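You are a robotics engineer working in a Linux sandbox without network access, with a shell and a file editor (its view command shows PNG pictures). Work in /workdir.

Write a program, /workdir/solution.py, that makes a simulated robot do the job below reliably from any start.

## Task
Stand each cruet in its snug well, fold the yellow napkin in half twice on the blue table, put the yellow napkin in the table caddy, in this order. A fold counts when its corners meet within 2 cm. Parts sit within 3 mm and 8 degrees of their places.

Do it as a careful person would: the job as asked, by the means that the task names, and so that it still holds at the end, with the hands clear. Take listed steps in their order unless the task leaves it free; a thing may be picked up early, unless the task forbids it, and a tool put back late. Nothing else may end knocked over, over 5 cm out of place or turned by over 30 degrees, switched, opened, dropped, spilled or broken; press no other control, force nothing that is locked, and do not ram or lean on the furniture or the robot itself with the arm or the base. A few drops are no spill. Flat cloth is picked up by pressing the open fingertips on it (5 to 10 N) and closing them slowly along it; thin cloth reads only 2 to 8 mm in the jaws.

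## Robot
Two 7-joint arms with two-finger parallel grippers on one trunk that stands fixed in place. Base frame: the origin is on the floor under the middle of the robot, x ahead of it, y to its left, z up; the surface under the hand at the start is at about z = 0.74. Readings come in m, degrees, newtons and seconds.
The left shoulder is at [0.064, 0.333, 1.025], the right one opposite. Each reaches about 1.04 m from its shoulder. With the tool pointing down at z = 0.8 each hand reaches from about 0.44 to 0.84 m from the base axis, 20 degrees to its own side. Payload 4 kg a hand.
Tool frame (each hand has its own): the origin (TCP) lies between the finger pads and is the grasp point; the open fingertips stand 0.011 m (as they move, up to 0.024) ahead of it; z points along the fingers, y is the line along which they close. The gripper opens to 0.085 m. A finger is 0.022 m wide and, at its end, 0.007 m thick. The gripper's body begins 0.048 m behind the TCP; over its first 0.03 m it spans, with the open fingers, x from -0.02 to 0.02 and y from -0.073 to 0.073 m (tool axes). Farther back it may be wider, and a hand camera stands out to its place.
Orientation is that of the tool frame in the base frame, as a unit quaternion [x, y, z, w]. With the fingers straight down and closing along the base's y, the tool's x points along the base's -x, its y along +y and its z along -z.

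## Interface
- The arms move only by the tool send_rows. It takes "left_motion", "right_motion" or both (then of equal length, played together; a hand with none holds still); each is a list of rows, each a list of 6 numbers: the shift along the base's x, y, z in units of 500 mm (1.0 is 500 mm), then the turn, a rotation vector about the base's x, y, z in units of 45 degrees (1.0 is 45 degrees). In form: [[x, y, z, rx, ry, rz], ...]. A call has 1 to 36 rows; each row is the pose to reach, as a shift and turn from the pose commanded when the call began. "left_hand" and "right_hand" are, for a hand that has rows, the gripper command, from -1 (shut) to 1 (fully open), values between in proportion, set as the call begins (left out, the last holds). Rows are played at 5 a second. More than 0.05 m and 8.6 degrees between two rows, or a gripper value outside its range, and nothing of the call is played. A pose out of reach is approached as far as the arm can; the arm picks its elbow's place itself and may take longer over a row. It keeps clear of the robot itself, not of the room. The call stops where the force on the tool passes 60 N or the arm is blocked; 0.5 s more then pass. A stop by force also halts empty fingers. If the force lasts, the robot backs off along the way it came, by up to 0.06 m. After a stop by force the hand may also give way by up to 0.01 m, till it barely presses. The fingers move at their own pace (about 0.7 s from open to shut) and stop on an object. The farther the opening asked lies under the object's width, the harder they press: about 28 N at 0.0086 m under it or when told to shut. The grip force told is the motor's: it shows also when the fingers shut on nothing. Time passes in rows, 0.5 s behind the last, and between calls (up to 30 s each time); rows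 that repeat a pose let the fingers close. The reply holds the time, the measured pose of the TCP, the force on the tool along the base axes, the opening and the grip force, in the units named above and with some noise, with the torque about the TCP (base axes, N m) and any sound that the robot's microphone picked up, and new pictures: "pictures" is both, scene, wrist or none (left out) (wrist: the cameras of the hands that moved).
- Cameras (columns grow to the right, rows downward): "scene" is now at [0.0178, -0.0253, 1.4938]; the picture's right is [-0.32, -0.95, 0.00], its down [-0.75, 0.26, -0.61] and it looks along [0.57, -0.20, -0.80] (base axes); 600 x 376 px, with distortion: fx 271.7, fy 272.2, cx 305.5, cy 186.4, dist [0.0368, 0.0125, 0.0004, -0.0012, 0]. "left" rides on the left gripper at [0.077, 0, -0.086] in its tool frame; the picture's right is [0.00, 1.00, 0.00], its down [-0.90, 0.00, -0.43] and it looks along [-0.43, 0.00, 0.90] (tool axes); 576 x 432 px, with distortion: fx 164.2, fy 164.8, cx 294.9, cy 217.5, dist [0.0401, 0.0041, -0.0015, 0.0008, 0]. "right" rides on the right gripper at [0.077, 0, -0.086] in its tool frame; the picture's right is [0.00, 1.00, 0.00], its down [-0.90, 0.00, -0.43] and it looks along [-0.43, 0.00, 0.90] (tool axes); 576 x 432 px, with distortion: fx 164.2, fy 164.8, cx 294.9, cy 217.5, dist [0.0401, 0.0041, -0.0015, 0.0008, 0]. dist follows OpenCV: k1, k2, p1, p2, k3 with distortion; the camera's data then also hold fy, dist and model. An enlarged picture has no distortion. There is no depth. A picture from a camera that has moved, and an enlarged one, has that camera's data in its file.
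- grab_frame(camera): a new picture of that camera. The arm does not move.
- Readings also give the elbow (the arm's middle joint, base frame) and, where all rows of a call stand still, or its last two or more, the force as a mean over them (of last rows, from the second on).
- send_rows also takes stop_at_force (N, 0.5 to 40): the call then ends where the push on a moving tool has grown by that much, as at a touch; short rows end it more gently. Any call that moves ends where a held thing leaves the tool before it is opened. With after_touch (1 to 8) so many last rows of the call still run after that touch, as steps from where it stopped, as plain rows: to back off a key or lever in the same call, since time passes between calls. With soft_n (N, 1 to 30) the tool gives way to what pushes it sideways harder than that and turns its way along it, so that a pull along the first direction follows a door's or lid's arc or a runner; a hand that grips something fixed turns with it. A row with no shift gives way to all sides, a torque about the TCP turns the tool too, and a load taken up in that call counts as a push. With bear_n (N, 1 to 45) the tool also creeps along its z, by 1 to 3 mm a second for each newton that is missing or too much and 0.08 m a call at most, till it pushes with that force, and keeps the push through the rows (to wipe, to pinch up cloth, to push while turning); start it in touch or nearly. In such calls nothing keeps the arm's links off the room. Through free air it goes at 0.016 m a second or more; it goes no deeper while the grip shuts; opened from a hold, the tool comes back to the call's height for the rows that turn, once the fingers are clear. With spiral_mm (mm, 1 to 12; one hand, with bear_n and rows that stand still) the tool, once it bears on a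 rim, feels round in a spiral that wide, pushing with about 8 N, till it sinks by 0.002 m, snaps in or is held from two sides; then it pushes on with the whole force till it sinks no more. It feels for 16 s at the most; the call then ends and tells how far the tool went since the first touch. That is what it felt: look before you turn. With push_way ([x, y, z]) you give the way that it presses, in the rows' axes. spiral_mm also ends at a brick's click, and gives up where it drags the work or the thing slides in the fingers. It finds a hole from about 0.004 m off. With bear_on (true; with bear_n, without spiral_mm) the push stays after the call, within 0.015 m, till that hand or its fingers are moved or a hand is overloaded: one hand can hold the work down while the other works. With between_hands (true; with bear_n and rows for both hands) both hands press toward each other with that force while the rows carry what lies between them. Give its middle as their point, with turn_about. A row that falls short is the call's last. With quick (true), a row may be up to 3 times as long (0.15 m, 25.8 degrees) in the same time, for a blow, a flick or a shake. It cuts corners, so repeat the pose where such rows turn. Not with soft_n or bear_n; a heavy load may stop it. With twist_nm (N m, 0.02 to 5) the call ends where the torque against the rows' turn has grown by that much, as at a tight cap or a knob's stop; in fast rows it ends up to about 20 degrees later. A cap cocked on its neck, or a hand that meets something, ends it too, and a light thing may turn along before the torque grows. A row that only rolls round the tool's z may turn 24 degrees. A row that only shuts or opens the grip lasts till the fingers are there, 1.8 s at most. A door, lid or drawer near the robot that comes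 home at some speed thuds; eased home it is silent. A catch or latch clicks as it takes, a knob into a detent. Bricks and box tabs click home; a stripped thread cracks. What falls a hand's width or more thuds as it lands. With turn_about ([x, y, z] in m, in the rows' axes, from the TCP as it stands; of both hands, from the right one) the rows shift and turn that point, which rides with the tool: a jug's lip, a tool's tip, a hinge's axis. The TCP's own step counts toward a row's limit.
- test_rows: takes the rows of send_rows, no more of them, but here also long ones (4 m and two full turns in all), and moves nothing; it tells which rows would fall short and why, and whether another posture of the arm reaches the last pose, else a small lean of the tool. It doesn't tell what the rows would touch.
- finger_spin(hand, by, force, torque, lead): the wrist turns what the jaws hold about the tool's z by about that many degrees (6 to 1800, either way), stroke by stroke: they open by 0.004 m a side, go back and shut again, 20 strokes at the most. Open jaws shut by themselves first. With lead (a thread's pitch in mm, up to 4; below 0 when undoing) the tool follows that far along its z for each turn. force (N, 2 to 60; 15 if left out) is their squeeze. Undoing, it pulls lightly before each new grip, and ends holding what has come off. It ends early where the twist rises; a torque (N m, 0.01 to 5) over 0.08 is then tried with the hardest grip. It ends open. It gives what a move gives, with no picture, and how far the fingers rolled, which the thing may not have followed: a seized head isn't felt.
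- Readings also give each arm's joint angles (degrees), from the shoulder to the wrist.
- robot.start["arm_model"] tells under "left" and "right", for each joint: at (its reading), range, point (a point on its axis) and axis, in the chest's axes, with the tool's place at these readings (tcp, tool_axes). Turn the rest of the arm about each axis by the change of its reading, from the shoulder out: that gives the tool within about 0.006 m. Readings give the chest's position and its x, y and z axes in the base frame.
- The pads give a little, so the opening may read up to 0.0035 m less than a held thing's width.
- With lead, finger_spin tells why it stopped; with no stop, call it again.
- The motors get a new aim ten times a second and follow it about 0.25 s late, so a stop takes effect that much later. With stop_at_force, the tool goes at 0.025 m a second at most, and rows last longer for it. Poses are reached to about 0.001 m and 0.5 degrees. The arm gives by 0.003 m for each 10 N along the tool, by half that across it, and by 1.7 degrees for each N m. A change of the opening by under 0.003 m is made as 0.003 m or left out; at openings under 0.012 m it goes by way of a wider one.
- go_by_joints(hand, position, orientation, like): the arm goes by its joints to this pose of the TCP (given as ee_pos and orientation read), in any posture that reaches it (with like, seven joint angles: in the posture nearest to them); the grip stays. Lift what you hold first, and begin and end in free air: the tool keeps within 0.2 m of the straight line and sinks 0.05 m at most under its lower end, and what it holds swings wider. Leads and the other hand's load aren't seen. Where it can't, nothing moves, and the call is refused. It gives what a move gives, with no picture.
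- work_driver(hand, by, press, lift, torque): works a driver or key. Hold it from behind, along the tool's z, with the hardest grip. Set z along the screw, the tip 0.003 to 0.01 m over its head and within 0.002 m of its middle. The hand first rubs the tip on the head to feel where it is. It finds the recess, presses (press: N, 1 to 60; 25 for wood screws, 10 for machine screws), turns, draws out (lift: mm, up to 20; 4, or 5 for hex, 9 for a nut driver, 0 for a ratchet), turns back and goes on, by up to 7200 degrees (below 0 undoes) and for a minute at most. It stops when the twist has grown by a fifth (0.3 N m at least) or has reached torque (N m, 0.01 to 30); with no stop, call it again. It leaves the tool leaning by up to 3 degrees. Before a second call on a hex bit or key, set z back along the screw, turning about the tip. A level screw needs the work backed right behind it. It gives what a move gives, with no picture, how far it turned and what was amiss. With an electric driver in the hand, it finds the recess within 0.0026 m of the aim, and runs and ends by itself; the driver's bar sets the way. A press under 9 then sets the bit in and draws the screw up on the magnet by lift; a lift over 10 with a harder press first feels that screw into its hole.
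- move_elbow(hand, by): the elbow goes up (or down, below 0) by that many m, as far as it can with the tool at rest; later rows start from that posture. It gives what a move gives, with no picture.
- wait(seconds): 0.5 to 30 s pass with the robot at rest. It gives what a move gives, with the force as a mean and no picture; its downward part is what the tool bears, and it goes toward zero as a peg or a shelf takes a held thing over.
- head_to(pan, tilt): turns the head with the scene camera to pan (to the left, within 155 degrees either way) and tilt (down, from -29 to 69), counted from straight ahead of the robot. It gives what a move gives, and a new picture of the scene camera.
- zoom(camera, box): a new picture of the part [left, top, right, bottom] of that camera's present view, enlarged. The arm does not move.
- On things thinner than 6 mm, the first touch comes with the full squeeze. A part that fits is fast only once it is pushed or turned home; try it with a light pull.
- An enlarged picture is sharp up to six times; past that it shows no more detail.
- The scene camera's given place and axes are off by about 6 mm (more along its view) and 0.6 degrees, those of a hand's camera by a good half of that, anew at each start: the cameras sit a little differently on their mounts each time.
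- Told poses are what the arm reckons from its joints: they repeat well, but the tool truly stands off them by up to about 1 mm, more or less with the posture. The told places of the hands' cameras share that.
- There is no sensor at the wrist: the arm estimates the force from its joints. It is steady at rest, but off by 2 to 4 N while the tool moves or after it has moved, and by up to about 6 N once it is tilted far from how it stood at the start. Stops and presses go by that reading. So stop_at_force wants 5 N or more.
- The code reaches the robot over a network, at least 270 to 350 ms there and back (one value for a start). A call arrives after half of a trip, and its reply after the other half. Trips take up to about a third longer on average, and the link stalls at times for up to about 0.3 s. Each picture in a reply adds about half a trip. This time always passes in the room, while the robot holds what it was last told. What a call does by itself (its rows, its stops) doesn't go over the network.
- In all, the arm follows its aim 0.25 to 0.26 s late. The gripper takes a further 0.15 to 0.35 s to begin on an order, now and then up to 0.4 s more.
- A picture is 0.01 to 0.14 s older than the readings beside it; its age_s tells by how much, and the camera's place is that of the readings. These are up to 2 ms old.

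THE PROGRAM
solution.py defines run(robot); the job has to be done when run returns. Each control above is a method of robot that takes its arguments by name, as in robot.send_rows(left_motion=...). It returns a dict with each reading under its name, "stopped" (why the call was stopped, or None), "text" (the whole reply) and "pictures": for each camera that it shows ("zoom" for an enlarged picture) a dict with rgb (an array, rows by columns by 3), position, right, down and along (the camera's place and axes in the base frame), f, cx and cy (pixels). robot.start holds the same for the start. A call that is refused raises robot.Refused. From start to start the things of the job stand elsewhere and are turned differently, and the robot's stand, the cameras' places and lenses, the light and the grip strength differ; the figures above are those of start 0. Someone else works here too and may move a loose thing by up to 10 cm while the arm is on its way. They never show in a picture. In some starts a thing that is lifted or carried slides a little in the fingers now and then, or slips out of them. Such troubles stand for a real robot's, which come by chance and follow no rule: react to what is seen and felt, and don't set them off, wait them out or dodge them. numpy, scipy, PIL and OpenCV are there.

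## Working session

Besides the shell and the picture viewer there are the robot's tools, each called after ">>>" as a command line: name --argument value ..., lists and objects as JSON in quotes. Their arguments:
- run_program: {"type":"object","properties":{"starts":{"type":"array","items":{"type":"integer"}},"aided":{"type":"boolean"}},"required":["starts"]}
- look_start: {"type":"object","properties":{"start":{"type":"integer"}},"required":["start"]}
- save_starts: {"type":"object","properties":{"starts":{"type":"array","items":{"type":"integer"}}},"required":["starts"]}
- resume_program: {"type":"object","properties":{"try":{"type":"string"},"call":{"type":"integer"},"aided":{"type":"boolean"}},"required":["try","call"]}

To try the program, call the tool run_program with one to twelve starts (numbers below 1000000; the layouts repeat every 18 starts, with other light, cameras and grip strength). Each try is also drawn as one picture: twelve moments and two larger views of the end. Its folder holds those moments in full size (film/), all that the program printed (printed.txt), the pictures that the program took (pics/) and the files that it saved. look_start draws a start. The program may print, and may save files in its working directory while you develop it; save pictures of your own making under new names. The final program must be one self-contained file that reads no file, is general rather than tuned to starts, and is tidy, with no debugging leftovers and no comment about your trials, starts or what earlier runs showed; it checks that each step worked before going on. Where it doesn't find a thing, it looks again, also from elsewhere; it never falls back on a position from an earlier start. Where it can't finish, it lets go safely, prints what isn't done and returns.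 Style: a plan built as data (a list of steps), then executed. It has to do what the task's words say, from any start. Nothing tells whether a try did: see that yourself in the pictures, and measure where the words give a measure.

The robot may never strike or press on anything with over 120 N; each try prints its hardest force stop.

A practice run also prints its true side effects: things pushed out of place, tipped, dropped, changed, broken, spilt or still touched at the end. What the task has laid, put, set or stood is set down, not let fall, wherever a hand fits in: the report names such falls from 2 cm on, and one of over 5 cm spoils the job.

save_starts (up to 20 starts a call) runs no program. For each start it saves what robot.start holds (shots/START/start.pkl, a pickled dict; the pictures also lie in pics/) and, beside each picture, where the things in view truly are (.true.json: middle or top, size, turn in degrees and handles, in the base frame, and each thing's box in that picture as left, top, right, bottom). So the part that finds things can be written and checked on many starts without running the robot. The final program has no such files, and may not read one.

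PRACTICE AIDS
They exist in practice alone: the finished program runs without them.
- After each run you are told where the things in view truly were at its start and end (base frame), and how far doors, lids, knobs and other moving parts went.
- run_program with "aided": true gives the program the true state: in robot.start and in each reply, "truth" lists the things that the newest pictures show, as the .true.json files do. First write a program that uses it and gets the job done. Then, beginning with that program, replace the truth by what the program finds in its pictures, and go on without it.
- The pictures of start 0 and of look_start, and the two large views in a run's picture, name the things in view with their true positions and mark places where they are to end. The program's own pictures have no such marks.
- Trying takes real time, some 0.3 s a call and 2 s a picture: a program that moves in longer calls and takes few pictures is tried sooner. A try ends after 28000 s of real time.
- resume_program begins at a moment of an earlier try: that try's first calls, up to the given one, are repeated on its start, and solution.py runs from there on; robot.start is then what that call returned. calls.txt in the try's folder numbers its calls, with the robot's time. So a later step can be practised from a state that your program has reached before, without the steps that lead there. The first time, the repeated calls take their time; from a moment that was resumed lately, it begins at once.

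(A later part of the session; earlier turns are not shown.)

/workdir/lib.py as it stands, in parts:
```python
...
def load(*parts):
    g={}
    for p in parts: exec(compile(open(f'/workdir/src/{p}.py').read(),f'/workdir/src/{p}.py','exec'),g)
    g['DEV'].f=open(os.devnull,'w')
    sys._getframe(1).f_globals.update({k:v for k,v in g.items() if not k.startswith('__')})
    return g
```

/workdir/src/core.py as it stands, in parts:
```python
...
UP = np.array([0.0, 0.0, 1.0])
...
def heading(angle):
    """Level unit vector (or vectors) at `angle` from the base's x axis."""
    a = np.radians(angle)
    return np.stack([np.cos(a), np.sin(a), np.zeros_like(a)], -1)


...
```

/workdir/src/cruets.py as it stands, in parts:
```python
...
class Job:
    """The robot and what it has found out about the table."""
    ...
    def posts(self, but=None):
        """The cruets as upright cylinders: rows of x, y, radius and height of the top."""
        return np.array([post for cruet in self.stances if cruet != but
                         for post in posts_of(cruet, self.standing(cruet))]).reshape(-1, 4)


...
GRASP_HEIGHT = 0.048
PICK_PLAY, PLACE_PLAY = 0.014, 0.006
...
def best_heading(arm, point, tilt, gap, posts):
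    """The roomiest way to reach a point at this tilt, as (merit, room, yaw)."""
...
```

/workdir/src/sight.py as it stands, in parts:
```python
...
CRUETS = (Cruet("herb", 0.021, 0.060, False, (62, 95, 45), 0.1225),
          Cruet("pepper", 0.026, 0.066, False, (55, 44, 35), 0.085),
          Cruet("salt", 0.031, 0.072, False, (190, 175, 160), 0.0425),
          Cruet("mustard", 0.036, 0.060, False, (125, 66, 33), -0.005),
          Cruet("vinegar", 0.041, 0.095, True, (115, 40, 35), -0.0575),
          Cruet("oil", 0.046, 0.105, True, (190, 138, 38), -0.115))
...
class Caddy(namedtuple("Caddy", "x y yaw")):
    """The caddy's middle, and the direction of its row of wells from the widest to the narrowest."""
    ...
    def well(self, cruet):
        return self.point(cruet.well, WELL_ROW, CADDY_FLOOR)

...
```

```bash
cd /workdir; cat src/cloth.py
```

```text
# ---------------------------------------------------------------- sliding the napkin on the table

BEST_LEAN = -4.5
PRESS = dict(bear_n=6, push_way=[0, 0, -1])


def view_from_above(job, middle):
    park(job, "left")
    target = job.edge.point((0.21, middle))
    job.rig.swing("right", viewpoint(target, 0.38, job.edge.yaw, 11))
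    return job.rig.look("right", target, 0.27)


def view_napkin(job):
    """The napkin in its lane, as the right hand's camera sees it from above."""
    view = view_from_above(job, job.lane)
    job.edge = fit_edge(view, job.edge, job.lane) or job.edge
    return Napkin(view, job.edge, job.lane)


def find_napkin(job):
    """Find the table's edge, the napkin, and the lane between the other things in which to fold it."""
    job.edge = job.edge or near_edge(job.table)
    DEV.tag = "find"  #dbg
    job.lane = Napkin(view_table(job), job.edge, job.edge.place(job.table.mean(0))[1]).middle[1]
    right, left = view_napkin(job).room()
    job.lane = float(np.clip((right + left) / 2, left - SIDE / 2 - 0.035, left - SIDE / 2 - 0.012))
    DEV.log("R lane", job.edge, right, left, job.lane)  #dbg
    job.rig.turn_head(job.edge.point((0.15, job.lane)))


def lead(job, *stages, **options):
    """Lead the hands through stages, each a pose for every hand, and check that they got there."""
    rig = job.rig
    stopped = rig.follow({hand: [stage[hand] for stage in stages] for hand in stages[0]}, **options)
    if not stopped and 0.003 < max(norm(rig.pose(hand)[0] - p) for hand, (p, _) in stages[-1].items()) < 0.015:
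        stopped = rig.follow({hand: [pose] for hand, pose in stages[-1].items()}, **options)
    for hand, pose in stages[-1].items():
        if not rig.arrived(hand, pose, 0.008):
            raise Failure(f"the {hand} hand did not get to its place: {stopped or 'out of reach'}")


def stay(job, hands, **options):
    return job.rig.follow({hand: [job.rig.pose(hand)] for hand in hands}, **options)


def shifted(poses, by):
    return {hand: (p + by, r) for hand, (p, r) in poses.items()}


def rise(job, hands):
    job.rig.follow({hand: [raised(job.rig.pose(hand), FREE_Z)] for hand in hands}, hold=0)


def hover(job, poses):
    """Bring these hands over their poses, and the other one out of the way."""
    park(job, *(hand for hand in HANDS if hand not in poses))
    for hand in HANDS[::-1]:
        if hand in poses and not job.rig.swing(hand, raised(poses[hand], FREE_Z)):
            raise Failure(f"the {hand} hand does not get over the napkin")


def pressing(point, yaw, tilt=0, gap=0.0):
    """The pose in which the fingertips just touch `point` from above."""
    turn = tool(yaw, tilt)
    return point + UP * 0.011 * np.sin(np.radians(tilt)) - turn.apply(UP * tip_reach(gap)), turn


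def press_and_lead(job, stages, gap):
    """Press the fingertips on the napkin in the first stage, and slide it through the others."""
    rig, start = job.rig, stages[0]
    hover(job, start)
    lead(job, shifted(start, UP * 0.03), start, grip=gap, hold=2)
    stay(job, start, hold=4, **PRESS)
    sunk = {hand: UP * (rig.pose(hand)[0] - start[hand][0])[2] for hand in start}
    rig.follow({hand: [(stage[hand][0] + sunk[hand], stage[hand][1]) for stage in stages[1:]] for hand in start},
               step=0.011, hold=0, **PRESS)
    rise(job, start)


def fingertip_poses(job, hand, points, gap=0.0):
    """Poses for pressing on these points in turn, as upright as the reach allows and clear of the cruets."""
    arm, spheres, posts, options = job.rig.arms[hand], hand_spheres(gap), job.posts(), []
    for turn in (0, 15, -15, 30, -30, 45, -45):
        yaw = arm.bearing(points[0]) + turn
        for tilt in range(0, 56, 2):
            poses = [pressing(point, yaw, tilt, gap) for point in points]
            if all(arm.stretch(raised(pose, z)) < WRIST_REACH - 0.01 for pose in poses for z in (TABLE_Z, FREE_Z)):
                room = min(clearance(pose, spheres, posts) for pose in poses)
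                options.append((min(room, 0.015) - abs(turn) * 1e-5, room, poses))
                break
    _, room, poses = max(options, key=lambda option: option[0], default=(0, -1.0, None))
    DEV.log("R tips", hand, round(room, 3))  #dbg
    if room < 0:
        raise Failure(f"the {hand} hand has no free way to the napkin")
    return poses


def drag(job, ways):
    """Drag points of the napkin with shut fingertips; `ways` gives each hand its two places."""
    poses = {hand: fingertip_poses(job, hand, job.edge.point(places, 0.004)) for hand, places in ways.items()}
    press_and_lead(job, [dict(zip(poses, stage)) for stage in zip(*poses.values())], 0.0)


def slide(job, way):
    """Shift and turn the whole napkin under the right hand's open fingertips, through (place, angle)."""
    press_and_lead(job, [{"right": pressing(job.edge.point(place, 0.004), job.edge.yaw + angle, gap=FULL_GAP)}
                         for place, angle in way], FULL_GAP)


def stretch_diagonal(job, napkin):
    """Hold the near left corner and draw the far right one away, which opens the folds and undoes a shear."""
    corners = napkin.near_corners()
    angle = side_of(corners)[1]
    inward, right = toward(angle), toward(angle - 90)
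    held = corners[0] + 0.025 * (inward + right)
    far = napkin.outline[(napkin.outline @ (inward + right)).argmax()] - 0.02 * inward - 0.035 * right
    length = max(0.393, norm(far - held) + 0.008 + 0.003 * min(napkin.lean() - BEST_LEAN, 5))
    DEV.log("R stretch", DEV.mm(held), DEV.mm(far), DEV.mm([norm(far - held), length]))  #dbg
    drag(job, {"left": [held, held], "right": [far, held + length * toward(angle - 44)]})


def draw_back(job, napkin):
    """Draw what hangs over the edge back onto the table; cloth can be pulled but not pushed."""
    depth = min(0.24, napkin.outline[:, 0].max() - 0.07)
    row = napkin.outline[np.abs(napkin.outline[:, 0] - depth) < 0.02, 1]
    drag(job, {hand: [(depth, along), (depth + 0.045, along)] for hand, along in zip(HANDS, (row.max() - 0.04, row.min() + 0.04))})


def spread_napkin(job, overhang):
    """Draw the napkin out square, with its near side straight and a little over the table's edge.

    What hangs over the edge droops and looks too short, so the last pull is measured on the table.
    """
    pulled, stretches, droop = False, 0, -0.007
    for _ in range(12):
        DEV.tag = "spread"  #dbg
        napkin = view_napkin(job)
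        corners = napkin.near_corners()
        nearest, farthest = corners[:, 0].min(), corners[:, 0].max()
        DEV.log("R spread", round(napkin.lean(), 1), DEV.corners(job, corners))  #dbg
        staged = farthest < 0.05 and farthest - nearest < 0.03 and abs(corners[:, 1].mean() - job.lane) < 0.025
        if pulled and nearest > -0.04 and farthest < droop:
            return napkin
        if nearest + farthest < -0.01 or pulled and nearest < -0.008:
            draw_back(job, napkin)
            pulled, droop = False, 0.005
        elif staged and (not stretches or napkin.lean() > BEST_LEAN + 2 and stretches < 3):
            stretch_diagonal(job, napkin)
            pulled, stretches = False, stretches + 1
        elif corners[0][0] > 0.11:
            along = corners[0][1] - 0.07
            drag(job, {"right": [(napkin.near_side(along) + 0.014, along), (0.055, job.lane + SIDE / 2 - 0.07)]})
        else:
            pulled = staged and nearest > -0.008
            across, span = unit(corners[0] - corners[1]), min(norm(corners[0] - corners[1]) + 0.004, SIDE)
            inward, goal = np.array([across[1], -across[0]]), 0.04 + (-overhang if pulled else 0.015)
            drag(job, {hand: [corner + 0.04 * inward - side * 0.025 * across, (goal, job.lane + side * (span / 2 - 0.025))]
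                       for hand, corner, side in zip(HANDS, corners, (1, -1))})
    raise Failure("the napkin's near side does not come to lie along the table's edge")


def turn_strip(job):
    """Turn the once folded napkin clockwise until one of its ends faces the robot."""
    DEV.tag = "turn"  #dbg
    napkin = view_napkin(job)
    if abs(np.sin(np.radians(napkin.angle))) < 0.3:
        return
    angle, way = (napkin.angle - 20) % 180 - 70, []
    for share in np.linspace(0, 1, 7):
        turned = np.radians(90 * share)
        clear = 0.01 + SIDE / 2 * np.sin(turned) + SIDE / 4 * np.cos(turned) if share else 0
        place = (max(napkin.middle[0], clear), napkin.middle[1] + (job.lane - napkin.middle[1]) * share)
        way.append((place, angle + (-90 - angle) * share))
    slide(job, way)


def bring_to_edge(job, overhang, press_at):
    """Slide the folded napkin until its near side lies square to the table's edge and hangs over it."""
    pulled = False
    for _ in range(6):
        DEV.tag = "edge"  #dbg
        napkin = view_napkin(job)
        corners = napkin.near_corners()
        ends = np.array([(napkin.near_side(along), along) for along in corners[:, 1] + [-0.02, 0.02]])
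        DEV.log("R edge", DEV.mm(ends), DEV.corners(job, corners))  #dbg
        if pulled and ends[:, 0].min() > -0.045 and ends[:, 0].max() < -0.012:
            return napkin
        pulled = ends[:, 0].min() > -0.008
        middle, angle = side_of(ends)
        goal = (press_at + (-overhang if pulled else 0.02), job.lane)
        slide(job, [(middle + toward(angle) * press_at, angle), (goal, 0)])
    raise Failure("the napkin does not come to lie at the table's edge")


# ---------------------------------------------------------------- holding and folding the napkin

LANDING = 0.035

# Each hand's distance from its corner and its yaw; the napkin's overhang; how far it then hangs down, and in which way.
Grasp = namedtuple("Grasp", "hands overhang length slant")
Fold = namedtuple("Fold", "grasp width allowance skew largest")
FIRST_FOLD = Fold(Grasp({"left": (-0.0225, -20), "right": (0.0225, 32)}, 0.017, SIDE, 0),
                  width=SIDE - 0.002, allowance=(-0.006, 0.007), skew=2.0, largest=(0.378, 0.19))
SECOND_FOLD = Fold(Grasp({"left": (-0.03, -35), "right": (0.0225, 45)}, 0.021, SIDE, 0),
                   width=0.0, allowance=(-0.012, 0.002), skew=0.0, largest=(0.205, 0.195))
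CORNER_GRASP = Grasp({"left": (-0.042, -18)}, 0.026, 0.205, -35)


def facing(tip, yaw, pitch=35):
    """The pose in which the shut fingers end at `tip`, one above the other."""
    turn = tool(yaw, 90 - pitch, 270)
    return tip - turn.apply(UP * tip_reach(0)), turn


def withdrawn(pose, back, lift):
    return pose[0] - at_height(pose[1].apply(UP), 0) * back + UP * lift, pose[1]


class Hold:
    """Hands that hold one side of the napkin, and move as one with that side.

    A stage tells where the held part of that side is: its place, its height, and how it is turned and tipped forward.
    """

    def __init__(self, job, grasp, poses, place, height):
        self.job, self.length, self.slant, self.place = job, grasp.length, grasp.slant, place
        start, back = job.edge.point(place, height), Rotation.from_euler("z", -job.edge.yaw, degrees=True)
        self.grips = {hand: (back.apply(p - start), back * r) for hand, (p, r) in poses.items()}

    def widen(self, by):
        self.grips = {hand: (p + heading(90) * np.sign(p[1]) * by / 2, r) for hand, (p, r) in self.grips.items()}

    def at(self, place, height, angle=0, dip=0):
        turn = Rotation.from_euler("ZYZ", [self.job.edge.yaw + angle + self.slant, dip, -self.slant], degrees=True)
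        return {hand: (self.job.edge.point(place, height) + turn.apply(p), turn * r) for hand, (p, r) in self.grips.items()}

    def within_reach(self, place, height, angle=0, dip=0):
        """The stage, tipped forward as far as asked or else as the arms' reach allows."""
        stages = [self.at(place, height, angle, less) for less in np.arange(dip, -21, -5)]
        stretches = [max(self.job.rig.arms[hand].stretch(pose) for hand, pose in stage.items()) for stage in stages]
        return stages[np.maximum(stretches, WRIST_REACH - 0.01).argmin()]

    def laying(self, end, angle, floor=0.0, dip=20):
        """Stages that trail the hanging napkin out flat, turned by `angle`, until the held part is at `end`."""
        length = self.length
        way = ((length + 0.005, length + 0.045), (length, length - 0.01), (length - 0.06, length - 0.02), (0.025, 0.06), (0, 0.02))
        return [self.within_reach(end + toward(angle + self.slant) * ahead, floor + height, angle, dip) for ahead, height in way]

    def firm(self):
        return [self.job.rig.gap(hand) > 0.0007 for hand in self.grips]

    def lead(self, *stages, **options):
        lead(self.job, *stages, **options)
        DEV.log("R hold", [self.job.rig.gap(hand) for hand in self.grips])  #dbg
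        if not all(self.firm()):
            raise Failure("the napkin slipped out of the fingers")

    def release(self, gap=0.016, back=0.043, lift=0.006):
        stay(self.job, self.grips, grip=gap)
        self.job.hold = None
        self.job.rig.follow({hand: [withdrawn(self.job.rig.pose(hand), back, lift)] for hand in self.grips}, step=0.01, hold=0)
        rise(self.job, self.grips)

    def lay_back(self):
        """Lay the napkin down in its lane as it lay before, and let go."""
        rig = self.job.rig
        if any(self.firm()):
            stages = self.laying(np.array([0.04, self.place[1]]), 0)
            rig.follow({hand: [raised(rig.pose(hand), stages[0][hand][0][2])] + [stage[hand] for stage in stages]
                        for hand in self.grips}, step=0.02, hold=2)
        self.release(0.022)


def view_lane(job):
    DEV.tag += "H"  #dbg
    return job.rig.look("scene", job.edge.point((0.15, job.lane)), 0.3)


def align_head(job, napkin):
    """The table's edge as the head camera sees it, shifted so that its places agree with the hand camera's."""
    view = view_lane(job)
    edge = fit_edge(view, job.edge, job.lane) or job.edge
    along = (Napkin(view, edge, job.lane, depth=0.11).near_corners() - napkin.near_corners())[0, 1]
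    job.head_edge = Edge(*edge.point((0, along))[:2], edge.yaw)


def has_moved(job, napkin):
    """Whether the head camera now sees the table's blue where the napkin lay."""
    rgb, seen = job.head_edge.chart(job.lane).draw(view_lane(job), TABLE_Z)
    inner = cv2.erode(napkin.mask.astype(np.uint8), disc(0.014 / napkin.chart.cell)) > 0
    DEV.log("R bare", (inner & seen & (blueness(rgb) > 0.15)).sum())  #dbg
    return (inner & seen & (blueness(rgb) > 0.15)).sum() * napkin.chart.cell ** 2 > 0.001


def take_overhang(job, napkin, grasp):
    """Take the overhanging side by its faces, next to its corners."""
    rig, edge, height, corners, poses, before = job.rig, job.edge, 0.009, napkin.near_corners(), {}, {}
    for corner, (hand, (inset, yaw)) in zip(corners, grasp.hands.items()):
        tip = edge.point((0.002 - 0.011 * abs(np.sin(np.radians(yaw))), corner[1] + inset), height)
        poses[hand] = facing(tip, edge.yaw + yaw)
        before[hand] = facing(tip - heading(edge.yaw + yaw) * 0.04, edge.yaw + yaw)
    align_head(job, napkin)
    hover(job, before)
    lead(job, before, grip=0.07, step=0.035)
    if has_moved(job, napkin):
        raise Failure("the napkin no longer lies where it lay")
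    place = np.array([0.0025 - grasp.overhang, corners[:, 1].mean() if len(poses) == 2 else edge.place(tip)[1]])
    job.hold = Hold(job, grasp, poses, place, height)
    lead(job, poses, step=0.012, hold=2, stop_at_force=10)
    stay(job, poses, grip=0.025, hold=0)
    stay(job, poses, grip=0.0, hold=0)
    DEV.log("R taken", [rig.gap(hand) for hand in poses], DEV.corners(job, napkin.near_corners()))  #dbg
    if not all(job.hold.firm()):
        job.hold.release(0.07, lift=0.0)
        raise Failure("the napkin's side was not caught")
    job.hold.lead(job.hold.at(place, 0.05), step=0.02, hold=0)
    return job.hold


def fold_over(job, napkin, fold):
    """Hang the napkin up by its near side, draw its far side onto the table, and lay the near side on it."""
    corners, lane = napkin.near_corners(), job.lane
    width = corners[0, 1] - corners[1, 1]
    hold = take_overhang(job, napkin, fold.grasp)
    wider = np.clip(fold.width - width, 0, 0.02)
    hold.widen(wider)
    hold.lead(hold.at((0.02, lane), 0.2, dip=15), hold.at((0.02, lane), 0.37, dip=25), hold.at((-0.06, lane), 0.37, dip=25),
              step=0.025, hold=2)
    DEV.snap(job, "hang")  #dbg
    hold.lead(hold.at((-0.05, lane), 0.14, dip=25), hold.at((LANDING + 0.2, lane), 0.14), step=0.02, hold=2)
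    lower = Napkin(view_lane(job), job.head_edge, lane, depth=0.13).near_corners()
    DEV.log("R lower", DEV.corners(job, lower))  #dbg
    if abs(norm(lower[0] - lower[1]) - width - wider) > 0.04 or np.ptp(lower[:, 0]) > 0.045:
        raise Failure("the napkin's far side has not come to lie straight")
    goal = np.array([lower[:, 0].mean(), lower[0, 1] - (width + wider) / 2]) + fold.allowance
    hold.lead(*(hold.at(goal + INWARD * ahead, height, fold.skew)
                for ahead, height in ((0.15, 0.15), (0.04, 0.06), (0, 0.024), (0, 0.014))), step=0.013, hold=2)
    DEV.snap(job, "laid")  #dbg
    hold.release()


def fold_once(job):
    napkin = spread_napkin(job, FIRST_FOLD.grasp.overhang)
    DEV.tag = "f1"  #dbg
    fold_over(job, napkin, FIRST_FOLD)


def fold_again(job):
    napkin = bring_to_edge(job, SECOND_FOLD.grasp.overhang, 0.12)
    DEV.tag = "f2"  #dbg
    fold_over(job, napkin, SECOND_FOLD)


def check_fold(job, fold):
    """A fold whose corners do not meet shows as an outline that is too large."""
    DEV.tag = "done"  #dbg
    napkin = view_napkin(job)
    DEV.folded(job, napkin)  #dbg
    if napkin.length > fold.largest[0] or napkin.width > fold.largest[1]:
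        raise Failure(f"the folded napkin measures {napkin.length * 1000:.0f} by {napkin.width * 1000:.0f} mm")


# ---------------------------------------------------------------- putting the napkin in the caddy

BAY_ACROSS, BAY_SIZE = -0.034, np.array([0.286, 0.22])


def bay(job):
    """The place of the middle of the caddy's open compartment."""
    return job.edge.place(job.caddy.point(0, BAY_ACROSS, 0))


def update_caddy(job, view):
    """Find the caddy in a hand camera's picture; returns how far it is from where it was thought to be."""
    caddy, score = spot_caddy(view, Chart.around(job.caddy, 0.32, 0.002), job.caddy.yaw + np.arange(-21, 22, 1.5))
    DEV.log("R caddy", np.array(caddy) - job.caddy, round(score, 2))  #dbg
    moved = norm(np.array(caddy[:2]) - job.caddy[:2])
    if score < (0.3 if moved < 0.01 else 0.45):
        raise Failure("the caddy is not in sight")
    job.caddy = caddy
    return moved


def plan_laying(job, hold):
    """The stages that lay the napkin in the caddy: squarely in its middle, as far as reach and cruets allow."""
    arm, spheres, posts, options = job.rig.arms["left"], hand_spheres(0.022), job.posts(), []
    yaw, aside = job.caddy.yaw - job.edge.yaw, SIDE / 4 + CORNER_GRASP.hands["left"][0]
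    for side, along, across, dip in product((0, 90, 180, 270), (0, -0.04, 0.04), (0, -0.014), (20, 32, 44)):
        angle = wrap(yaw + side)
        middle = bay(job) + toward(yaw) * along + toward(yaw + 90) * across
        stages = hold.laying(middle - toward(angle) * SIDE / 4 + toward(angle + 90) * aside, angle, CADDY_FLOOR - TABLE_Z, dip)
        poses = [stage["left"] for stage in stages] + [withdrawn(stages[-1]["left"], 0.04, 0.02)]
        overreach = max(0, max(arm.stretch(pose) for pose in poses) - WRIST_REACH)
        room = min(clearance(pose, spheres, posts) for pose in poses)
        if overreach < 0.025 and room > 0.002:
            cost = 3e-5 * abs(angle) + 1e-4 * dip + 0.05 * abs(along) + 0.2 * abs(across) + 0.5 * overreach
            options.append((cost - min(room, 0.015), len(options), stages))
            DEV.options[len(options) - 1] = (round(angle), along, across, dip, round(room, 3), round(overreach, 3))  #dbg
    for _, index, stages in sorted(options):
        if arm.solve(stages[-1]["left"]) is not None:
            DEV.log("R option", DEV.options[index]); DEV.chosen = DEV.options[index]  #dbg
            return stages
    raise Failure("the hand has no free way into the caddy")


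def put_in_caddy(job):
    """Take the napkin where its four corners meet, so that they stay together, and trail it into the caddy."""
    find_caddy(job)
    job.lane = min(job.lane + 0.08, view_napkin(job).room()[1] - SIDE / 4 - 0.03)
    napkin = bring_to_edge(job, CORNER_GRASP.overhang, 0.075)
    DEV.tag = "f3"  #dbg
    hold = take_overhang(job, napkin, CORNER_GRASP)
    hold.lead(*(hold.within_reach(hold.place + INWARD * 0.07, height, dip=20) for height in (0.16, hold.length + 0.135)), step=0.015)
    for _ in range(4):
        hold.lead(hold.within_reach(bay(job) - INWARD * 0.06, hold.length + 0.135, dip=20), step=0.025, hold=3)
        DEV.tag = "over"  #dbg
        if update_caddy(job, job.rig.look("left", at_height(job.caddy, CADDY_TOP), 0.3)) > 0.03:
            continue
        stages = plan_laying(job, hold)
        hold.lead(stages[0], step=0.02, hold=3)
        if update_caddy(job, job.rig.look("left", at_height(job.caddy, CADDY_TOP), 0.3)) < 0.012:
            hold.lead(*stages[1:], step=0.012, hold=2)
            DEV.snap(job, "laid")  #dbg
            hold.release(0.022, 0.04, 0.02)
            return
    raise Failure("the caddy does not stay in its place")


def check_caddy(job):
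    """See that the napkin lies within the caddy's open compartment, and slide it in if it rests on the rim."""
    for _ in range(3):
        DEV.tag = "incaddy"  #dbg
        view = view_from_above(job, bay(job)[1])
        update_caddy(job, view)
        napkin = Napkin(view, job.edge, bay(job)[1], 0.014)
        axes = toward(job.caddy.yaw - job.edge.yaw + np.array([0, 90]))
        low, high = np.percentile((napkin.chart.places[napkin.white] - bay(job)) @ axes.T, (0.5, 99.5), 0)
        DEV.folded(job, napkin); DEV.log("R bay", DEV.mm(low), DEV.mm(high))  #dbg
        if np.all(np.maximum(-low, high) < BAY_SIZE / 2 + 0.004):
            return
        if norm(low + high) > 0.18 or max(high - low) > 0.23:
            break
        points = job.edge.point([bay(job) + (low + high) / 2 @ axes, bay(job)], 0.011)
        press_and_lead(job, [{"left": pose} for pose in fingertip_poses(job, "left", points)], 0.0)
    raise Failure("the napkin does not lie within the caddy")
```

```bash
cd /workdir; cat src/seen.py; cat mk.py lib.py lg.py mv.py; cat src/x11.py
```

```text
# ---------------------------------------------------------------- the table's edge and the napkin

SIDE = 0.34
INWARD, ALONG = np.eye(2)


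def toward(angle):
    return heading(angle)[..., :2]


class Edge(namedtuple("Edge", "x y yaw")):
    """The table's near edge. A place is a pair: inward from the edge, and along it to the left."""

    def point(self, place, height=0.0):
        return np.array([self.x, self.y, TABLE_Z + height]) + np.asarray(place) @ heading(self.yaw + np.array([0, 90]))

    def place(self, point):
        return (point[..., :2] - [self.x, self.y]) @ toward(self.yaw + np.array([0, 90])).T

    def chart(self, middle, cell=0.001):
        """A chart whose cells are places, reaching a little beyond the edge."""
        chart = Chart((-0.06, middle - 0.4), (0.5, middle + 0.4), cell)
        chart.places, chart.xy = chart.xy, self.point(chart.xy)[..., :2]
        return chart


def side_of(corners):
    """The middle of the side from the left to the right corner, and the angle of its inward normal."""
    return corners.mean(0), angle_of(corners[0] - corners[1]) - 90


def near_edge(table):
    """The side of the table's outline that faces the robot."""
    corners = cv2.boxPoints(cv2.minAreaRect(table)).astype(float)
    sides = (corners + np.roll(corners, 1, 0)) / 2
    inward = max(unit(corners.mean(0) - sides), key=lambda way: way @ corners.mean(0))
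    return Edge(*(inward * (table @ inward).min()), angle_of(inward))


def fit_edge(view, edge, middle):
    """The straight line at which the blue ends, near a guess of it; None if too little of it shows."""
    chart = edge.chart(middle)
    rgb, seen = (part[:100] for part in chart.draw(view, TABLE_Z))
    blue = cv2.GaussianBlur(rgb.astype(np.float32), (0, 0), 1.0) @ np.float32([-1, 0, 1])
    if not seen[-1].any():
        return None
    blue = blue > 0.5 * np.percentile(blue[-1][seen[-1]], 85)
    first = ndimage.minimum_filter1d(blue, 9, axis=0, origin=-4).argmax(0)
    columns = np.flatnonzero((first > 3) & seen[first - 4, np.arange(len(first))])
    inward, along = chart.places[first[columns], columns].T
    lines = [(start, slope) for start in np.arange(-0.04, 0.03, 0.001) for slope in np.arange(-0.06, 0.061, 0.004)]
    on_line = max((np.abs(inward - start - slope * (along - middle)) < 0.0012 for start, slope in lines), key=np.sum)
    if on_line.sum() < 120:
        return None
    slope, start = np.polyfit(along[on_line], inward[on_line] - chart.cell / 2, 1)
    return Edge(*edge.point((start, 0))[:2], edge.yaw - np.degrees(np.arctan(slope)))


def disc(radius):
    size = 2 * int(round(radius)) + 1
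    return cv2.getStructuringElement(cv2.MORPH_ELLIPSE, (size, size))


def largest(mask, weights=None):
    labels, count = ndimage.label(mask)
    sizes = np.bincount(labels.ravel(), None if weights is None else weights.ravel())[1:]
    return labels == 1 + sizes.argmax() if count else mask


def grown(mask, radius):
    return cv2.dilate(mask.astype(np.uint8), disc(radius)) > 0


def napkin_mask(rgb, seen, on_table, cell):
    """Where a chart shows the napkin, whose colours lie between its own white and its yellow, and where its white.

    The floor can have such colours too, so beyond the edge only that counts which continues the napkin's checks.
    """
    rgb = cv2.GaussianBlur(rgb.astype(np.float32), (0, 0), 0.7) + 6
    green, blue = rgb[..., 1] / rgb[..., 0], rgb[..., 2] / rgb[..., 0]
    yellow = seen & (green > 0.72) & (green - blue > 0.25)
    pale = seen & on_table & (np.abs(green - 1) < 0.14) & (np.abs(blue - green) < 0.16) & (rgb[..., 0] > 70)
    checks = largest(grown(yellow & on_table, 0.012 / cell) & grown(pale, 0.012 / cell))
    if (checks & pale).sum() * cell ** 2 < 0.001:
        return np.zeros_like(seen), pale
    tone = rgb / np.median(rgb[checks & pale], 0)
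    green, blue = tone[..., 1] / tone[..., 0], tone[..., 2] / tone[..., 0]
    redder = np.interp(blue, (0.25, 1.0), (0.82, 1.0)) - green
    cloth = seen & (redder < 0.07) & (blue < 1.22) & (tone[..., 0] > np.where(on_table, 0.15, 0.72))
    cloth = cv2.morphologyEx(cloth.astype(np.uint8), cv2.MORPH_OPEN, disc(0.003 / cell)) > 0
    mask = largest(cloth & on_table, (checks & yellow).astype(float))
    crossing = mask[on_table[:, 0].argmax() + 2]
    mask = largest(mask | cloth & ~on_table & crossing & grown(yellow & cloth & crossing, 0.02 / cell))
    mask = ndimage.binary_fill_holes(cv2.morphologyEx(mask.astype(np.uint8), cv2.MORPH_CLOSE, disc(0.012 / cell)))
    return mask, mask & checks & (tone[..., 0] > 0.8) & (blue > 0.88)


class Napkin:
    """The napkin as a picture shows it from above, in places from the table's edge."""

    def __init__(self, view, edge, middle, height=0.002, depth=1.0):
        self.chart = chart = edge.chart(middle)
        self.rgb, self.seen = chart.draw(view, TABLE_Z + height)
        inward = chart.places[..., 0]
        self.mask, self.white = napkin_mask(self.rgb, self.seen & (inward < depth), inward > 0.002, chart.cell)
        self.area = self.mask.sum() * chart.cell ** 2
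        DEV.napkin(self)  #dbg
        if self.area < 0.006:
            raise Failure("the napkin is not in sight")
        contour = max(cv2.findContours(self.mask.astype(np.uint8), cv2.RETR_EXTERNAL, cv2.CHAIN_APPROX_NONE)[0], key=len)
        self.outline = chart.places[contour[:, 0, 1], contour[:, 0, 0]]
        self.middle = chart.places[self.mask].mean(0)
        _, size, angle = cv2.minAreaRect(self.outline.astype(np.float32))
        self.length, self.width = max(size), min(size)
        self.angle = angle if size[0] > size[1] else angle - 90

    def corner(self, angle):
        """The corner that points toward `angle`, where straight lines through its two sides cross."""
        tip = self.outline[(self.outline @ toward(angle)).argmax()]
        around, normals, offsets = self.outline - tip, [], []
        for side in (90, -90):
            points = around[(norm(around) > 0.01) & (norm(around) < 0.06) & (around @ toward(angle + side) > 0)]
            if len(points) < 10:
                return tip
            dx, dy, x, y = cv2.fitLine(np.float32(points * 1000), cv2.DIST_HUBER, 1.0, 0.01, 0.01).ravel()
            normals.append((-dy, dx))
            offsets.append((y * dx - x * dy) / 1000)
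        crossing = np.linalg.lstsq(normals, offsets, rcond=None)[0]
        return tip + crossing if norm(crossing) < 0.02 else tip

    def near_corners(self):
        """The left and the right end of the side that faces the robot."""
        square = (self.angle + 45) % 90 - 45
        return np.array([self.corner(square + 135), self.corner(square - 135)])

    def lean(self):
        """By how many degrees the left and right sides lean to the left of square with the near side."""
        middle, angle = side_of(self.near_corners())
        depth, aside = toward(angle + np.array([0, 90])) @ (self.outline - middle).T
        sides = [(depth > 0.02) & (depth < 0.22) & (side * aside > 0.1) for side in (1, -1)]
        slopes = [np.polyfit(depth[side], aside[side], 1)[0] for side in sides if side.sum() > 20]
        return float(np.degrees(np.arctan(np.mean(slopes)))) if slopes else 0.0

    def near_side(self, along):
        """How far inward the napkin begins, over a finger's width at this place along the edge."""
        columns = (np.abs(self.chart.places[0, :, 1] - along) < 0.01) & self.mask.any(0)
        return float(np.median(self.chart.places[self.mask[:, columns].argmax(0), 0, 0])) if columns.any() else 1.0

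    def room(self):
        """From where to where along the edge the table is bare around the napkin, over the napkin's side."""
        inward, along = self.chart.places[..., 0], self.chart.places[0, :, 1]
        taken = self.seen & (blueness(self.rgb) < 0) & (inward > 0.01) & (inward < SIDE + 0.02)
        taken &= ~grown(self.mask, 5)
        taken = along[cv2.morphologyEx(taken.astype(np.uint8), cv2.MORPH_OPEN, disc(5)).any(0)]
        taken = taken[np.abs(taken - self.middle[1]) > 0.08]
        return taken[taken < self.middle[1]].max(initial=along[0]), taken[taken > self.middle[1]].min(initial=along[-1])
import sys
final='--final' in sys.argv
parts=[open(f'src/{a}.py').read() for a in sys.argv[1:] if not a.startswith('--')]
s=''.join(parts)
if final: s=''.join(l for l in s.splitlines(True) if not l.rstrip().endswith('#dbg'))
open('solution.py','w').write(s)
compile(s,'solution.py','exec')
import sys,glob,os
def load(*parts):
    g={}
    for p in parts: exec(compile(open(f'/workdir/src/{p}.py').read(),f'/workdir/src/{p}.py','exec'),g)
    g['DEV'].f=open(os.devnull,'w')
    sys._getframe(1).f_globals.update({k:v for k,v in g.items() if not k.startswith('__')})
    return g
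import sys,re,glob
# lg.py run pattern before after
L=open(glob.glob(f'runs/{sys.argv[1]}/log.txt')[0]).read().split('\n')
b,a=int(sys.argv[3]),int(sys.argv[4]); last=-1
for i,l in enumerate(L):
    if re.search(sys.argv[2],l):
        for j in range(max(i-b,last+1),min(len(L),i+a+1)):
            s=L[j].replace('send_rows ','').replace("'",'').replace('right_hand','rh').replace('left_hand','lh').replace('stopped in row','row').replace('the force on the tool changed by as much as was asked','force')
            s=re.sub(r'(\d\.\d{4})\d+',r'\1',s); s=re.sub(r'; the commanded pose.*','',s)
            if len(sys.argv)<6: s=re.sub(r' q \[[^\]]*\]','',s)
            print(s[:210]); last=j
import sys,glob,re,pickle,cv2,numpy as np
# usage: mv.py runglob tagregex W cols
fs=[f for d in sorted(glob.glob(f'runs/{sys.argv[1]}'),key=lambda d:(d[:8],int(re.findall(r'start(\d+)',d)[0]))) for f in sorted(glob.glob(d+'/v*.pkl')) if re.search(sys.argv[2],f.split('/')[-1][:-4])]
W=int(sys.argv[3]); cols=int(sys.argv[4]); H=W*3//4; rows=[]
for f in fs:
    im=cv2.imdecode(pickle.load(open(f,'rb'))['pic']['rgb'],1); s=min(W/im.shape[1],H/im.shape[0]); im=cv2.resize(im,None,fx=s,fy=s,interpolation=cv2.INTER_AREA)
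    o=np.zeros((H,W,3),np.uint8); o[:im.shape[0],:im.shape[1]]=im[:H,:W]
    cv2.putText(o,f.split('start')[1][:-4],(3,12),0,0.42,(0,0,255),1); rows.append(o)
while len(rows)%cols: rows.append(rows[0]*0)
cv2.imwrite('my/a.png',np.vstack([np.hstack(rows[i:i+cols]) for i in range(0,len(rows),cols)])); print(len(fs))


def fake_seated(job):
    job.stances = {c: None for c in CRUETS}; job.seated = set(CRUETS)
def build_plan():
    return [Step("table", find_table, (), 2), Step("wells", measure_wells, (), 3), Step("fake", fake_seated, (), 1),
        Step("find the napkin", find_napkin, (), 3),
        Step("fold the napkin in half", fold_once, (), 4),
        Step("check the first fold", check_fold, (FIRST_FOLD,), 2),
        Step("turn the folded napkin", turn_strip, (), 3),
        Step("fold the napkin in half again", fold_again, (), 4),
        Step("check the second fold", check_fold, (SECOND_FOLD,), 2),
        Step("put the napkin in the caddy", put_in_caddy, (), 4),
        Step("check the napkin in the caddy", check_caddy, (), 2)]
```

```bash
cd /workdir; cat t_lay.py | head -50; ls shots | head -40 | tr '\n' ' '; ls shots/0 shots/0/pics; python -c "
import json,glob
f=glob.glob('shots/0/**/*scene*.true.json',recursive=True)[0]; d=json.load(open(f)); print(f); print(json.dumps(d)[:3000])"
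```

```text
from lib import *
import pickle,json,time,types
load('core','dev','sight','seen','cruets','cloth')
st=pickle.load(open('shots/0/start.pkl','rb'))
job=Job(types.SimpleNamespace(start=st)); job.stances={c:None for c in CRUETS}; job.seated=set(CRUETS)
rng=np.random.default_rng(0)
for k in range(18):
    T=[t for f in glob.glob(f'shots/{k}/pics/*scene*.true.json') for t in (lambda d:d if isinstance(d,list) else d.get('things',d))(json.load(open(f))) if t['name']=='table caddy' and 'centre' in t][0]
    job.edge=Edge(0.39 if k in (2,3,5,11,17) else 0.44,0,0)
    tip=job.edge.point((0,-0.2),0.009); hold=Hold(job,CORNER_GRASP,{'left':facing(tip,-18)},np.array([-0.0235,-0.2]),0.009)
    out=[]
    for j in range(9):
        d=heading(j*45)*0.07*(j>0); job.caddy=Caddy(T['centre'][0]+d[0],T['centre'][1]+d[1],T.get('yaw',T.get('turn')))
        t=time.time()
        s0=job.rig.arms['left'].stretch(hold.within_reach(bay(job)-INWARD*0.06,0.34,dip=20)['left'])
        try: plan_laying(job,hold); out.append(str(DEV.chosen) if j==0 else '.' if s0<0.72 else '!')
        except Failure: out.append('X')
    print(k,np.round(job.caddy,2),' '.join(out),round(time.time()-t,1))
0 1 10 108 11 12 126 13 14 144 15 16 162 17 18 180 198 2 3 36 4 5 54 6 7 72 8 9 90 shots/0:
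pics
start.pkl

shots/0/pics:
000_left.json
000_left.png
000_left.true.json
000_right.json
000_right.png
000_right.true.json
000_scene.json
000_scene.png
000_scene.true.json
shots/0/pics/000_scene.true.json
{"time_s": 0.0, "things": [{"name": "table caddy", "centre": [0.61, 0.027, 0.753], "size": [0.3, 0.3, 0.027], "yaw": -91.0, "tilt": 0, "foot_top_z": [0.74, 0.767], "box": [184, 158, 289, 242]}, {"name": "oil cruet", "centre": [0.687, -0.572, 0.798], "size": [0.046, 0.046, 0.105], "yaw": 10.0, "tilt": 0, "foot_top_z": [0.746, 0.851], "box": [377, 114, 393, 140]}, {"name": "vinegar cruet", "centre": [0.732, -0.641, 0.793], "size": [0.041, 0.041, 0.095], "yaw": -144.0, "tilt": 0, "foot_top_z": [0.746, 0.841], "box": [390, 111, 400, 129]}, {"name": "mustard cruet", "centre": [0.613, -0.571, 0.776], "size": [0.036, 0.036, 0.06], "yaw": 31.0, "tilt": 0, "foot_top_z": [0.746, 0.806], "box": [387, 135, 402, 153]}, {"name": "salt cruet", "centre": [0.618, -0.639, 0.782], "size": [0.031, 0.031, 0.072], "yaw": -41.0, "tilt": 0, "foot_top_z": [0.746, 0.818], "box": [403, 128, 418, 147]}, {"name": "pepper cruet", "centre": [0.552, -0.595, 0.779], "size": [0.026, 0.026, 0.066], "yaw": -15.0, "tilt": 0, "foot_top_z": [0.746, 0.812], "box": [403, 145, 415, 162]}, {"name": "herb cruet", "centre": [0.484, -0.691, 0.77], "size": [0.021, 0.021, 0.06], "yaw": -21.0, "tilt": 0, "foot_top_z": [0.74, 0.8], "box": [437, 154, 449, 170]}, {"name": "yellow napkin", "centre": [0.66, -0.336, 0.749], "corners": [[0.712, -0.489, 0.741], [0.79, -0.19, 0.741], [0.648, -0.19, 0.741], [0.512, -0.48, 0.741]], "top_z": 0.781, "own_corners": [[0.79, -0.19, 0.741], [0.648, -0.19, 0.741], [0.512, -0.48, 0.741], [0.683, -0.476, 0.741]], "lies_open": 0.48, "box": [286, 138, 383, 178]}, {"name": "blue table", "top":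 [0.813, -0.26, 0.74], "size": [1.03, 0.73], "yaw": -90.0}, {"name": "table caddy", "top": [0.577, 0.028, 0.747], "size": [0.286, 0.22], "yaw": -91.0}, {"name": "cork tray", "centre": [0.628, -0.61, 0.747], "size": [0.17, 0.26, 0.014], "yaw": -90.0, "tilt": 0, "foot_top_z": [0.74, 0.754], "box": [366, 118, 438, 174]}]}
```

```bash
cd /workdir; cat > t_room.py <<'E'
from lib import *
import pickle,json,time,types
load('core','dev','sight','seen','cruets')
st=pickle.load(open('shots/0/start.pkl','rb'))
job=Job(types.SimpleNamespace(start=st))
arm=job.rig.arms['right']
for k in range(18):
    Ts=[t for f in glob.glob(f'shots/{k}/pics/*.true.json') for t in json.load(open(f))['things'] if 'centre' in t]
    T=[t for t in Ts if t['name']=='table caddy'][0]
    out=[]
    for j in (0,1,2,3,5,7,8):
        d=heading((j-1)*45)*0.06*(j>0); job.caddy=Caddy(T['centre'][0]+d[0],T['centre'][1]+d[1],T['yaw'])
        worst=[]
        for n in (3,4,5):
            c=CRUETS[n]; job.stances={x:None for x in CRUETS[:n]}; job.seated=set(CRUETS[:n]); posts=job.posts()
            best=max((best_heading(arm,job.caddy.well(c)+UP*GRASP_HEIGHT,t,c.diameter+PLACE_PLAY,posts)[1],t) for t in range(30 if c.necked else 14,71,8))
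            worst.append(f"{best[0]*1000:.0f}@{best[1]}")
        out.append('/'.join(worst))
    print(k,np.round([T['centre'][0],T['centre'][1],T['yaw']],2),'  '.join(out))
E
time python t_room.py 2>&1 | head -30
```

```text
0 [  0.61   0.03 -91.  ] 13@30/11@38/7@30  2@46/1@54/2@38  4@46/2@46/2@70  7@38/7@38/2@62  14@22/15@30/7@30  12@22/17@30/5@30  7@46/8@38/5@30
1 [0.69 0.05 0.  ] 17@30/17@38/17@62  17@38/17@54/16@30  14@46/17@38/17@62  17@62/16@30/16@38  15@30/17@30/16@38  16@46/17@62/16@30  17@46/15@30/17@30
2 [  0.61  -0.04 -88.  ] 11@30/16@30/7@30  1@70/2@46/3@38  1@38/4@46/2@62  11@30/12@30/5@30  14@14/17@30/5@30  16@14/14@38/7@30  5@30/8@30/7@30
3 [ 0.66 -0.04 12.  ] 16@54/16@30/16@38  15@30/16@38/17@70  17@46/16@30/17@30  16@38/17@46/15@30  16@38/17@54/15@30  16@30/17@38/18@70  16@30/17@46/19@70
4 [  0.67   0.08 -94.  ] 1@38/2@54/-1@46  -3@70/-3@62/-6@70  -4@70/-4@70/-10@62  1@54/-3@54/-2@62  10@30/12@46/2@54  5@38/5@38/3@38  1@62/1@70/0@62
5 [  0.63  -0.04 -88.  ] 8@30/12@38/7@30  1@70/1@70/3@38  1@70/1@38/2@62  7@46/8@38/5@30  14@14/17@30/6@30  11@30/13@30/7@30  2@46/4@38/6@30
6 [   0.66    0.04 -177.  ] 17@14/14@38/8@30  14@22/14@30/6@30  16@14/15@38/6@30  15@14/16@30/7@30  16@14/17@30/6@30  14@14/15@30/7@30  14@14/15@30/7@30
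7 [0.7  0.06 9.  ] 16@30/16@38/17@46  16@38/17@46/15@30  14@38/16@38/17@70  16@54/16@30/17@30  17@54/16@30/17@30  16@38/17@54/15@30  17@38/17@62/16@30
8 [  0.66   0.06 -89.  ] 1@70/1@62/2@54  1@70/-1@54/-3@62  1@70/-2@62/-5@62  1@70/1@70/-2@70  11@38/11@38/7@30  1@38/5@46/2@54  0@54/1@54/2@62
9 [  0.67   0.09 -92.  ] 1@70/1@54/0@46  -2@70/-3@70/-7@70  -4@70/-7@62/-11@70  -1@70/-5@62/-3@62  8@38/11@46/2@62  3@46/1@70/3@38  1@70/1@70/1@62
10 [  0.62  -0.   -94.  ] 13@30/14@30/7@30  2@46/1@54/2@38  4@46/2@46/3@38  9@30/11@46/4@30  14@22/15@30/7@30  12@22/17@30/5@30  7@46/8@38/5@30
11 [   0.62   -0.04 -177.  ] 15@14/16@30/8@30  16@14/17@30/7@30  13@14/15@30/7@30  15@22/14@38/7@30  14@14/15@30/7@30  14@22/14@38/8@30  15@22/14@38/7@30
12 [  0.61  -0.02 -91.  ] 13@22/15@38/6@30  2@38/2@30/2@54  4@38/4@38/2@38  11@38/11@38/8@30  17@14/14@38/7@30  13@22/16@30/6@30  6@38/6@38/7@30
13 [   0.68    0.06 -176.  ] 15@22/14@38/5@30  14@22/14@30/2@38  16@14/15@38/1@38  15@14/16@30/7@30  16@14/15@38/6@30  14@14/15@30/7@30  14@14/15@30/7@30
14 [  0.67   0.02 -99.  ] 6@46/4@46/2@62  1@70/-3@62/-3@54  -0@70/-4@54/-3@62  2@46/0@54/-2@46  12@22/17@30/5@30  7@30/8@46/3@38  3@54/1@70/1@54
15 [ 0.62  0.08 82.  ] 17@54/22@46/23@62  17@54/19@54/25@70  17@62/21@54/23@54  17@46/15@30/16@30  15@22/15@30/25@62  18@46/19@62/19@62  16@54/20@62/24@62
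16 [  0.68   0.06 -94.  ] 2@54/1@54/0@46  1@70/-3@62/-7@70  -4@70/-4@70/-5@70  -0@54/-4@54/-3@62  9@30/11@46/4@30  4@38/4@38/2@38  1@70/1@62/1@62
17 [  0.62  -0.04 -88.  ] 10@22/13@38/6@30  1@70/2@46/3@38  1@38/2@30/2@62  9@38/9@38/5@30  14@14/17@30/5@30  14@22/14@38/7@30  4@38/8@30/7@30
real	0m21.985s
user	0m22.009s
sys	0m0.079s
```

```bash
cd /workdir; ls -d runs/*start29 runs/*start7 runs/*start31; for r in runs/013_start29 runs/014_start29; do echo $r; grep -E "LOWERED|SEAT|FAIL|PLAN|STOP" $r/log.txt | cut -c1-200 | sed -e 's/ q \[[^]]*\]//' | head -40; cat $r/printed.txt | head -20; done
```

```text
runs/012_start7
runs/013_start29
runs/013_start31
runs/014_start29
runs/014_start31
runs/029_start7
runs/030_start29
runs/030_start31
runs/013_start29
PLAN herb 25 0.0443 0.4161
SEAT herb [-0.0001  0.0002 -0.0002]
PLAN pepper 25 0.0482 0.0087
46 send_rows t 123.3 {'stop_at_force': 10} right [0.5392, -0.1606, 0.7946] F [0.3, -0.6, 0.3] gap 0.0256 STOP stopped in row 5 (right hand): the force on the tool ch
SEAT pepper [ 0.0001 -0.0003 -0.0004]
PLAN salt 25 0.0159 0.0091
PLAN mustard 25 0.0497 0.0416
72 send_rows t 162.1 {'stop_at_force': 10} right [0.6296, -0.1559, 0.798] F [-0.4, -1.0, 0.8] gap 0.0352 STOP stopped in row 5 (right hand): the force on the tool c
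SEAT mustard [ 0.0006 -0.0003  0.003 ]
PLAN vinegar 25 0.0149 0.0159
87 send_rows t 192.3 {'stop_at_force': 10} right [0.6816, -0.1532, 0.7986] F [-0.5, -0.8, -0.9] gap 0.0404 STOP stopped in row 5 (right hand): the force on the tool 
SEAT vinegar [ 0.0002 -0.0004  0.0036]
PLAN oil 25 0.4469 0.0075
102 send_rows t 221.0 {'stop_at_force': 10} right [0.7386, -0.1504, 0.8007] F [0.1, -1.2, 0.4] gap 0.0451 STOP stopped in row 5 (right hand): the force on the tool ch
103 send_rows t 229.7 {'bear_n': 10, 'push_way': [0, 0, -1], 'spiral_mm': 5} right [0.7369, -0.1537, 0.8008] F [0.5, 0.7, -0.6] gap 0.0451 STOP stopped in row 3 (righ
SEAT oil [-0.0019 -0.0039  0.0058]
salt slid [-9.0, 5.0, 1.0] 0 None 0.0
{'name': 'salt cruet', 'centre': [0.574, -0.759, 0.782], 'size': [0.031, 0.031, 0.072], 'yaw': 64.0, 'tilt': 0, 'foot_top_z': [0.746, 0.818]}
mustard slid [0.0, -0.0, -3.0] 0 None 0.0352
vinegar slid [-0.0, 0.0, -2.0] 0 None 0.0404
oil slid [-0.0, 0.0, -6.0] 0 None 0.0451
runs/014_start29
PLAN herb Carry(merit=np.float64(0.015254522238850416), room=0.04177860248367539, tilt=14, pick_yaw=-47.15701926170864, place_yaw=21.184086597499505)
LOWERED herb -0.0002
SEAT herb [ 0.2666  0.8747 -0.2337]
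PLAN pepper Carry(merit=0.01502, room=0.013256938639832804, tilt=14, pick_yaw=-37.12506737339769, place_yaw=9.825423423597098)
58 send_rows t 155.3 {'stop_at_force': 9} right [0.5416, -0.1602, 0.7954] F [-0.1, 0.0, -0.5] gap 0.0256 STOP stopped in row 7 (right hand): the force on the tool cha
LOWERED pepper -0.0001
SEAT pepper [ 0.4584  0.58   -0.1121]
PLAN salt Carry(merit=0.01433, room=0.012801499450791235, tilt=14, pick_yaw=-69.39263298773946, place_yaw=8.524883077168802)
LOWERED salt -0.002
SEAT salt [ 2.1714 -0.9581 -1.9912]
FAIL the salt cruet is not seen in its well
PLAN salt Carry(merit=0.01493, room=0.012812540204383292, tilt=14, pick_yaw=8.099430712149708, place_yaw=8.520804812248155)
FAIL the salt cruet is no longer where it stood
FAIL not found: salt
PLAN mustard Carry(merit=0.015319999999999999, room=0.04964567399877677, tilt=14, pick_yaw=-35.711973342689504, place_yaw=17.35644254145835)
151 send_rows t 409.1 {'stop_at_force': 9} right [0.6325, -0.1568, 0.7959] F [0.7, -0.3, -0.2] gap 0.0355 STOP stopped in row 7 (right hand): the force on the tool cha
LOWERED mustard 0.0004
SEAT mustard [0.2348 0.1544 0.4267]
PLAN vinegar Carry(merit=np.float64(0.014596126180023056), room=0.014890103731216568, tilt=30, pick_yaw=-37.298767554464696, place_yaw=6.0038613670511864)
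LOWERED vinegar -0.0007
SEAT vinegar [ 0.5571 -0.1935 -0.6649]
PLAN oil Carry(merit=np.float64(0.009395406818938721), room=0.0075770780490429165, tilt=30, pick_yaw=-30.05161302979852, place_yaw=35.05184180908858)
LOWERED oil -0.0006
SEAT oil [ 0.3665  0.4972 -0.5533]
retry: the salt cruet is not seen in its well
retry: the salt cruet is no longer where it stood
retry: not found: salt
```

```bash
cd /workdir; for r in runs/0[0-2]*_start* runs/03*_start*; do n=$(grep -h LOWERED $r/log.txt 2>/dev/null | awk '$3>0.004' | awk '{printf "%s:%s ", $2, $3}'); f=$(grep -h -i "slipped" $r/printed.txt 2>/dev/null | head -2 | tr '\n' ' '); c=$(grep -c LOWERED $r/log.txt 2>/dev/null); if [ -n "$n$f" ]; then echo "$r [$c] $n $f"; fi; done | cut -c1-250 | head -40; echo; for r in runs/0*_start*; do c=$(grep -c LOWERED $r/log.txt 2>/dev/null); [ "${c:-0}" -gt 0 ] && echo -n "${r#runs/} "; done | head -c 2000
```

```text
runs/014_start25 [6] herb:0.017 salt:0.0174 oil:0.0162  
runs/014_start28 [6] mustard:0.0182 vinegar:0.0219 oil:0.0153  
runs/014_start31 [6] salt:0.0379 vinegar:0.0153  retry: the oil cruet slipped out of the fingers 
runs/029_start1 [6] vinegar:0.0169  
runs/029_start12 [6] salt:0.018 mustard:0.0186  
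runs/029_start13 [8] oil:0.0198  
runs/029_start16 [5] herb:0.0181 mustard:0.0045  
runs/029_start2 [6] pepper:0.0185 salt:0.0197 mustard:0.0186 vinegar:0.0236  
runs/029_start7 [3] herb:0.0211 mustard:0.0191  stand cruet 4 of 6 in its well: the vinegar cruet slipped out of the fingers 
runs/029_start8 [6] salt:0.0398 mustard:0.0141  
runs/029_start9 [6] mustard:0.0106  

014_start25 014_start28 014_start29 014_start31 029_start1 029_start10 029_start12 029_start13 029_start14 029_start15 029_start16 029_start2 029_start6 029_start7 029_start8 029_start9 
```

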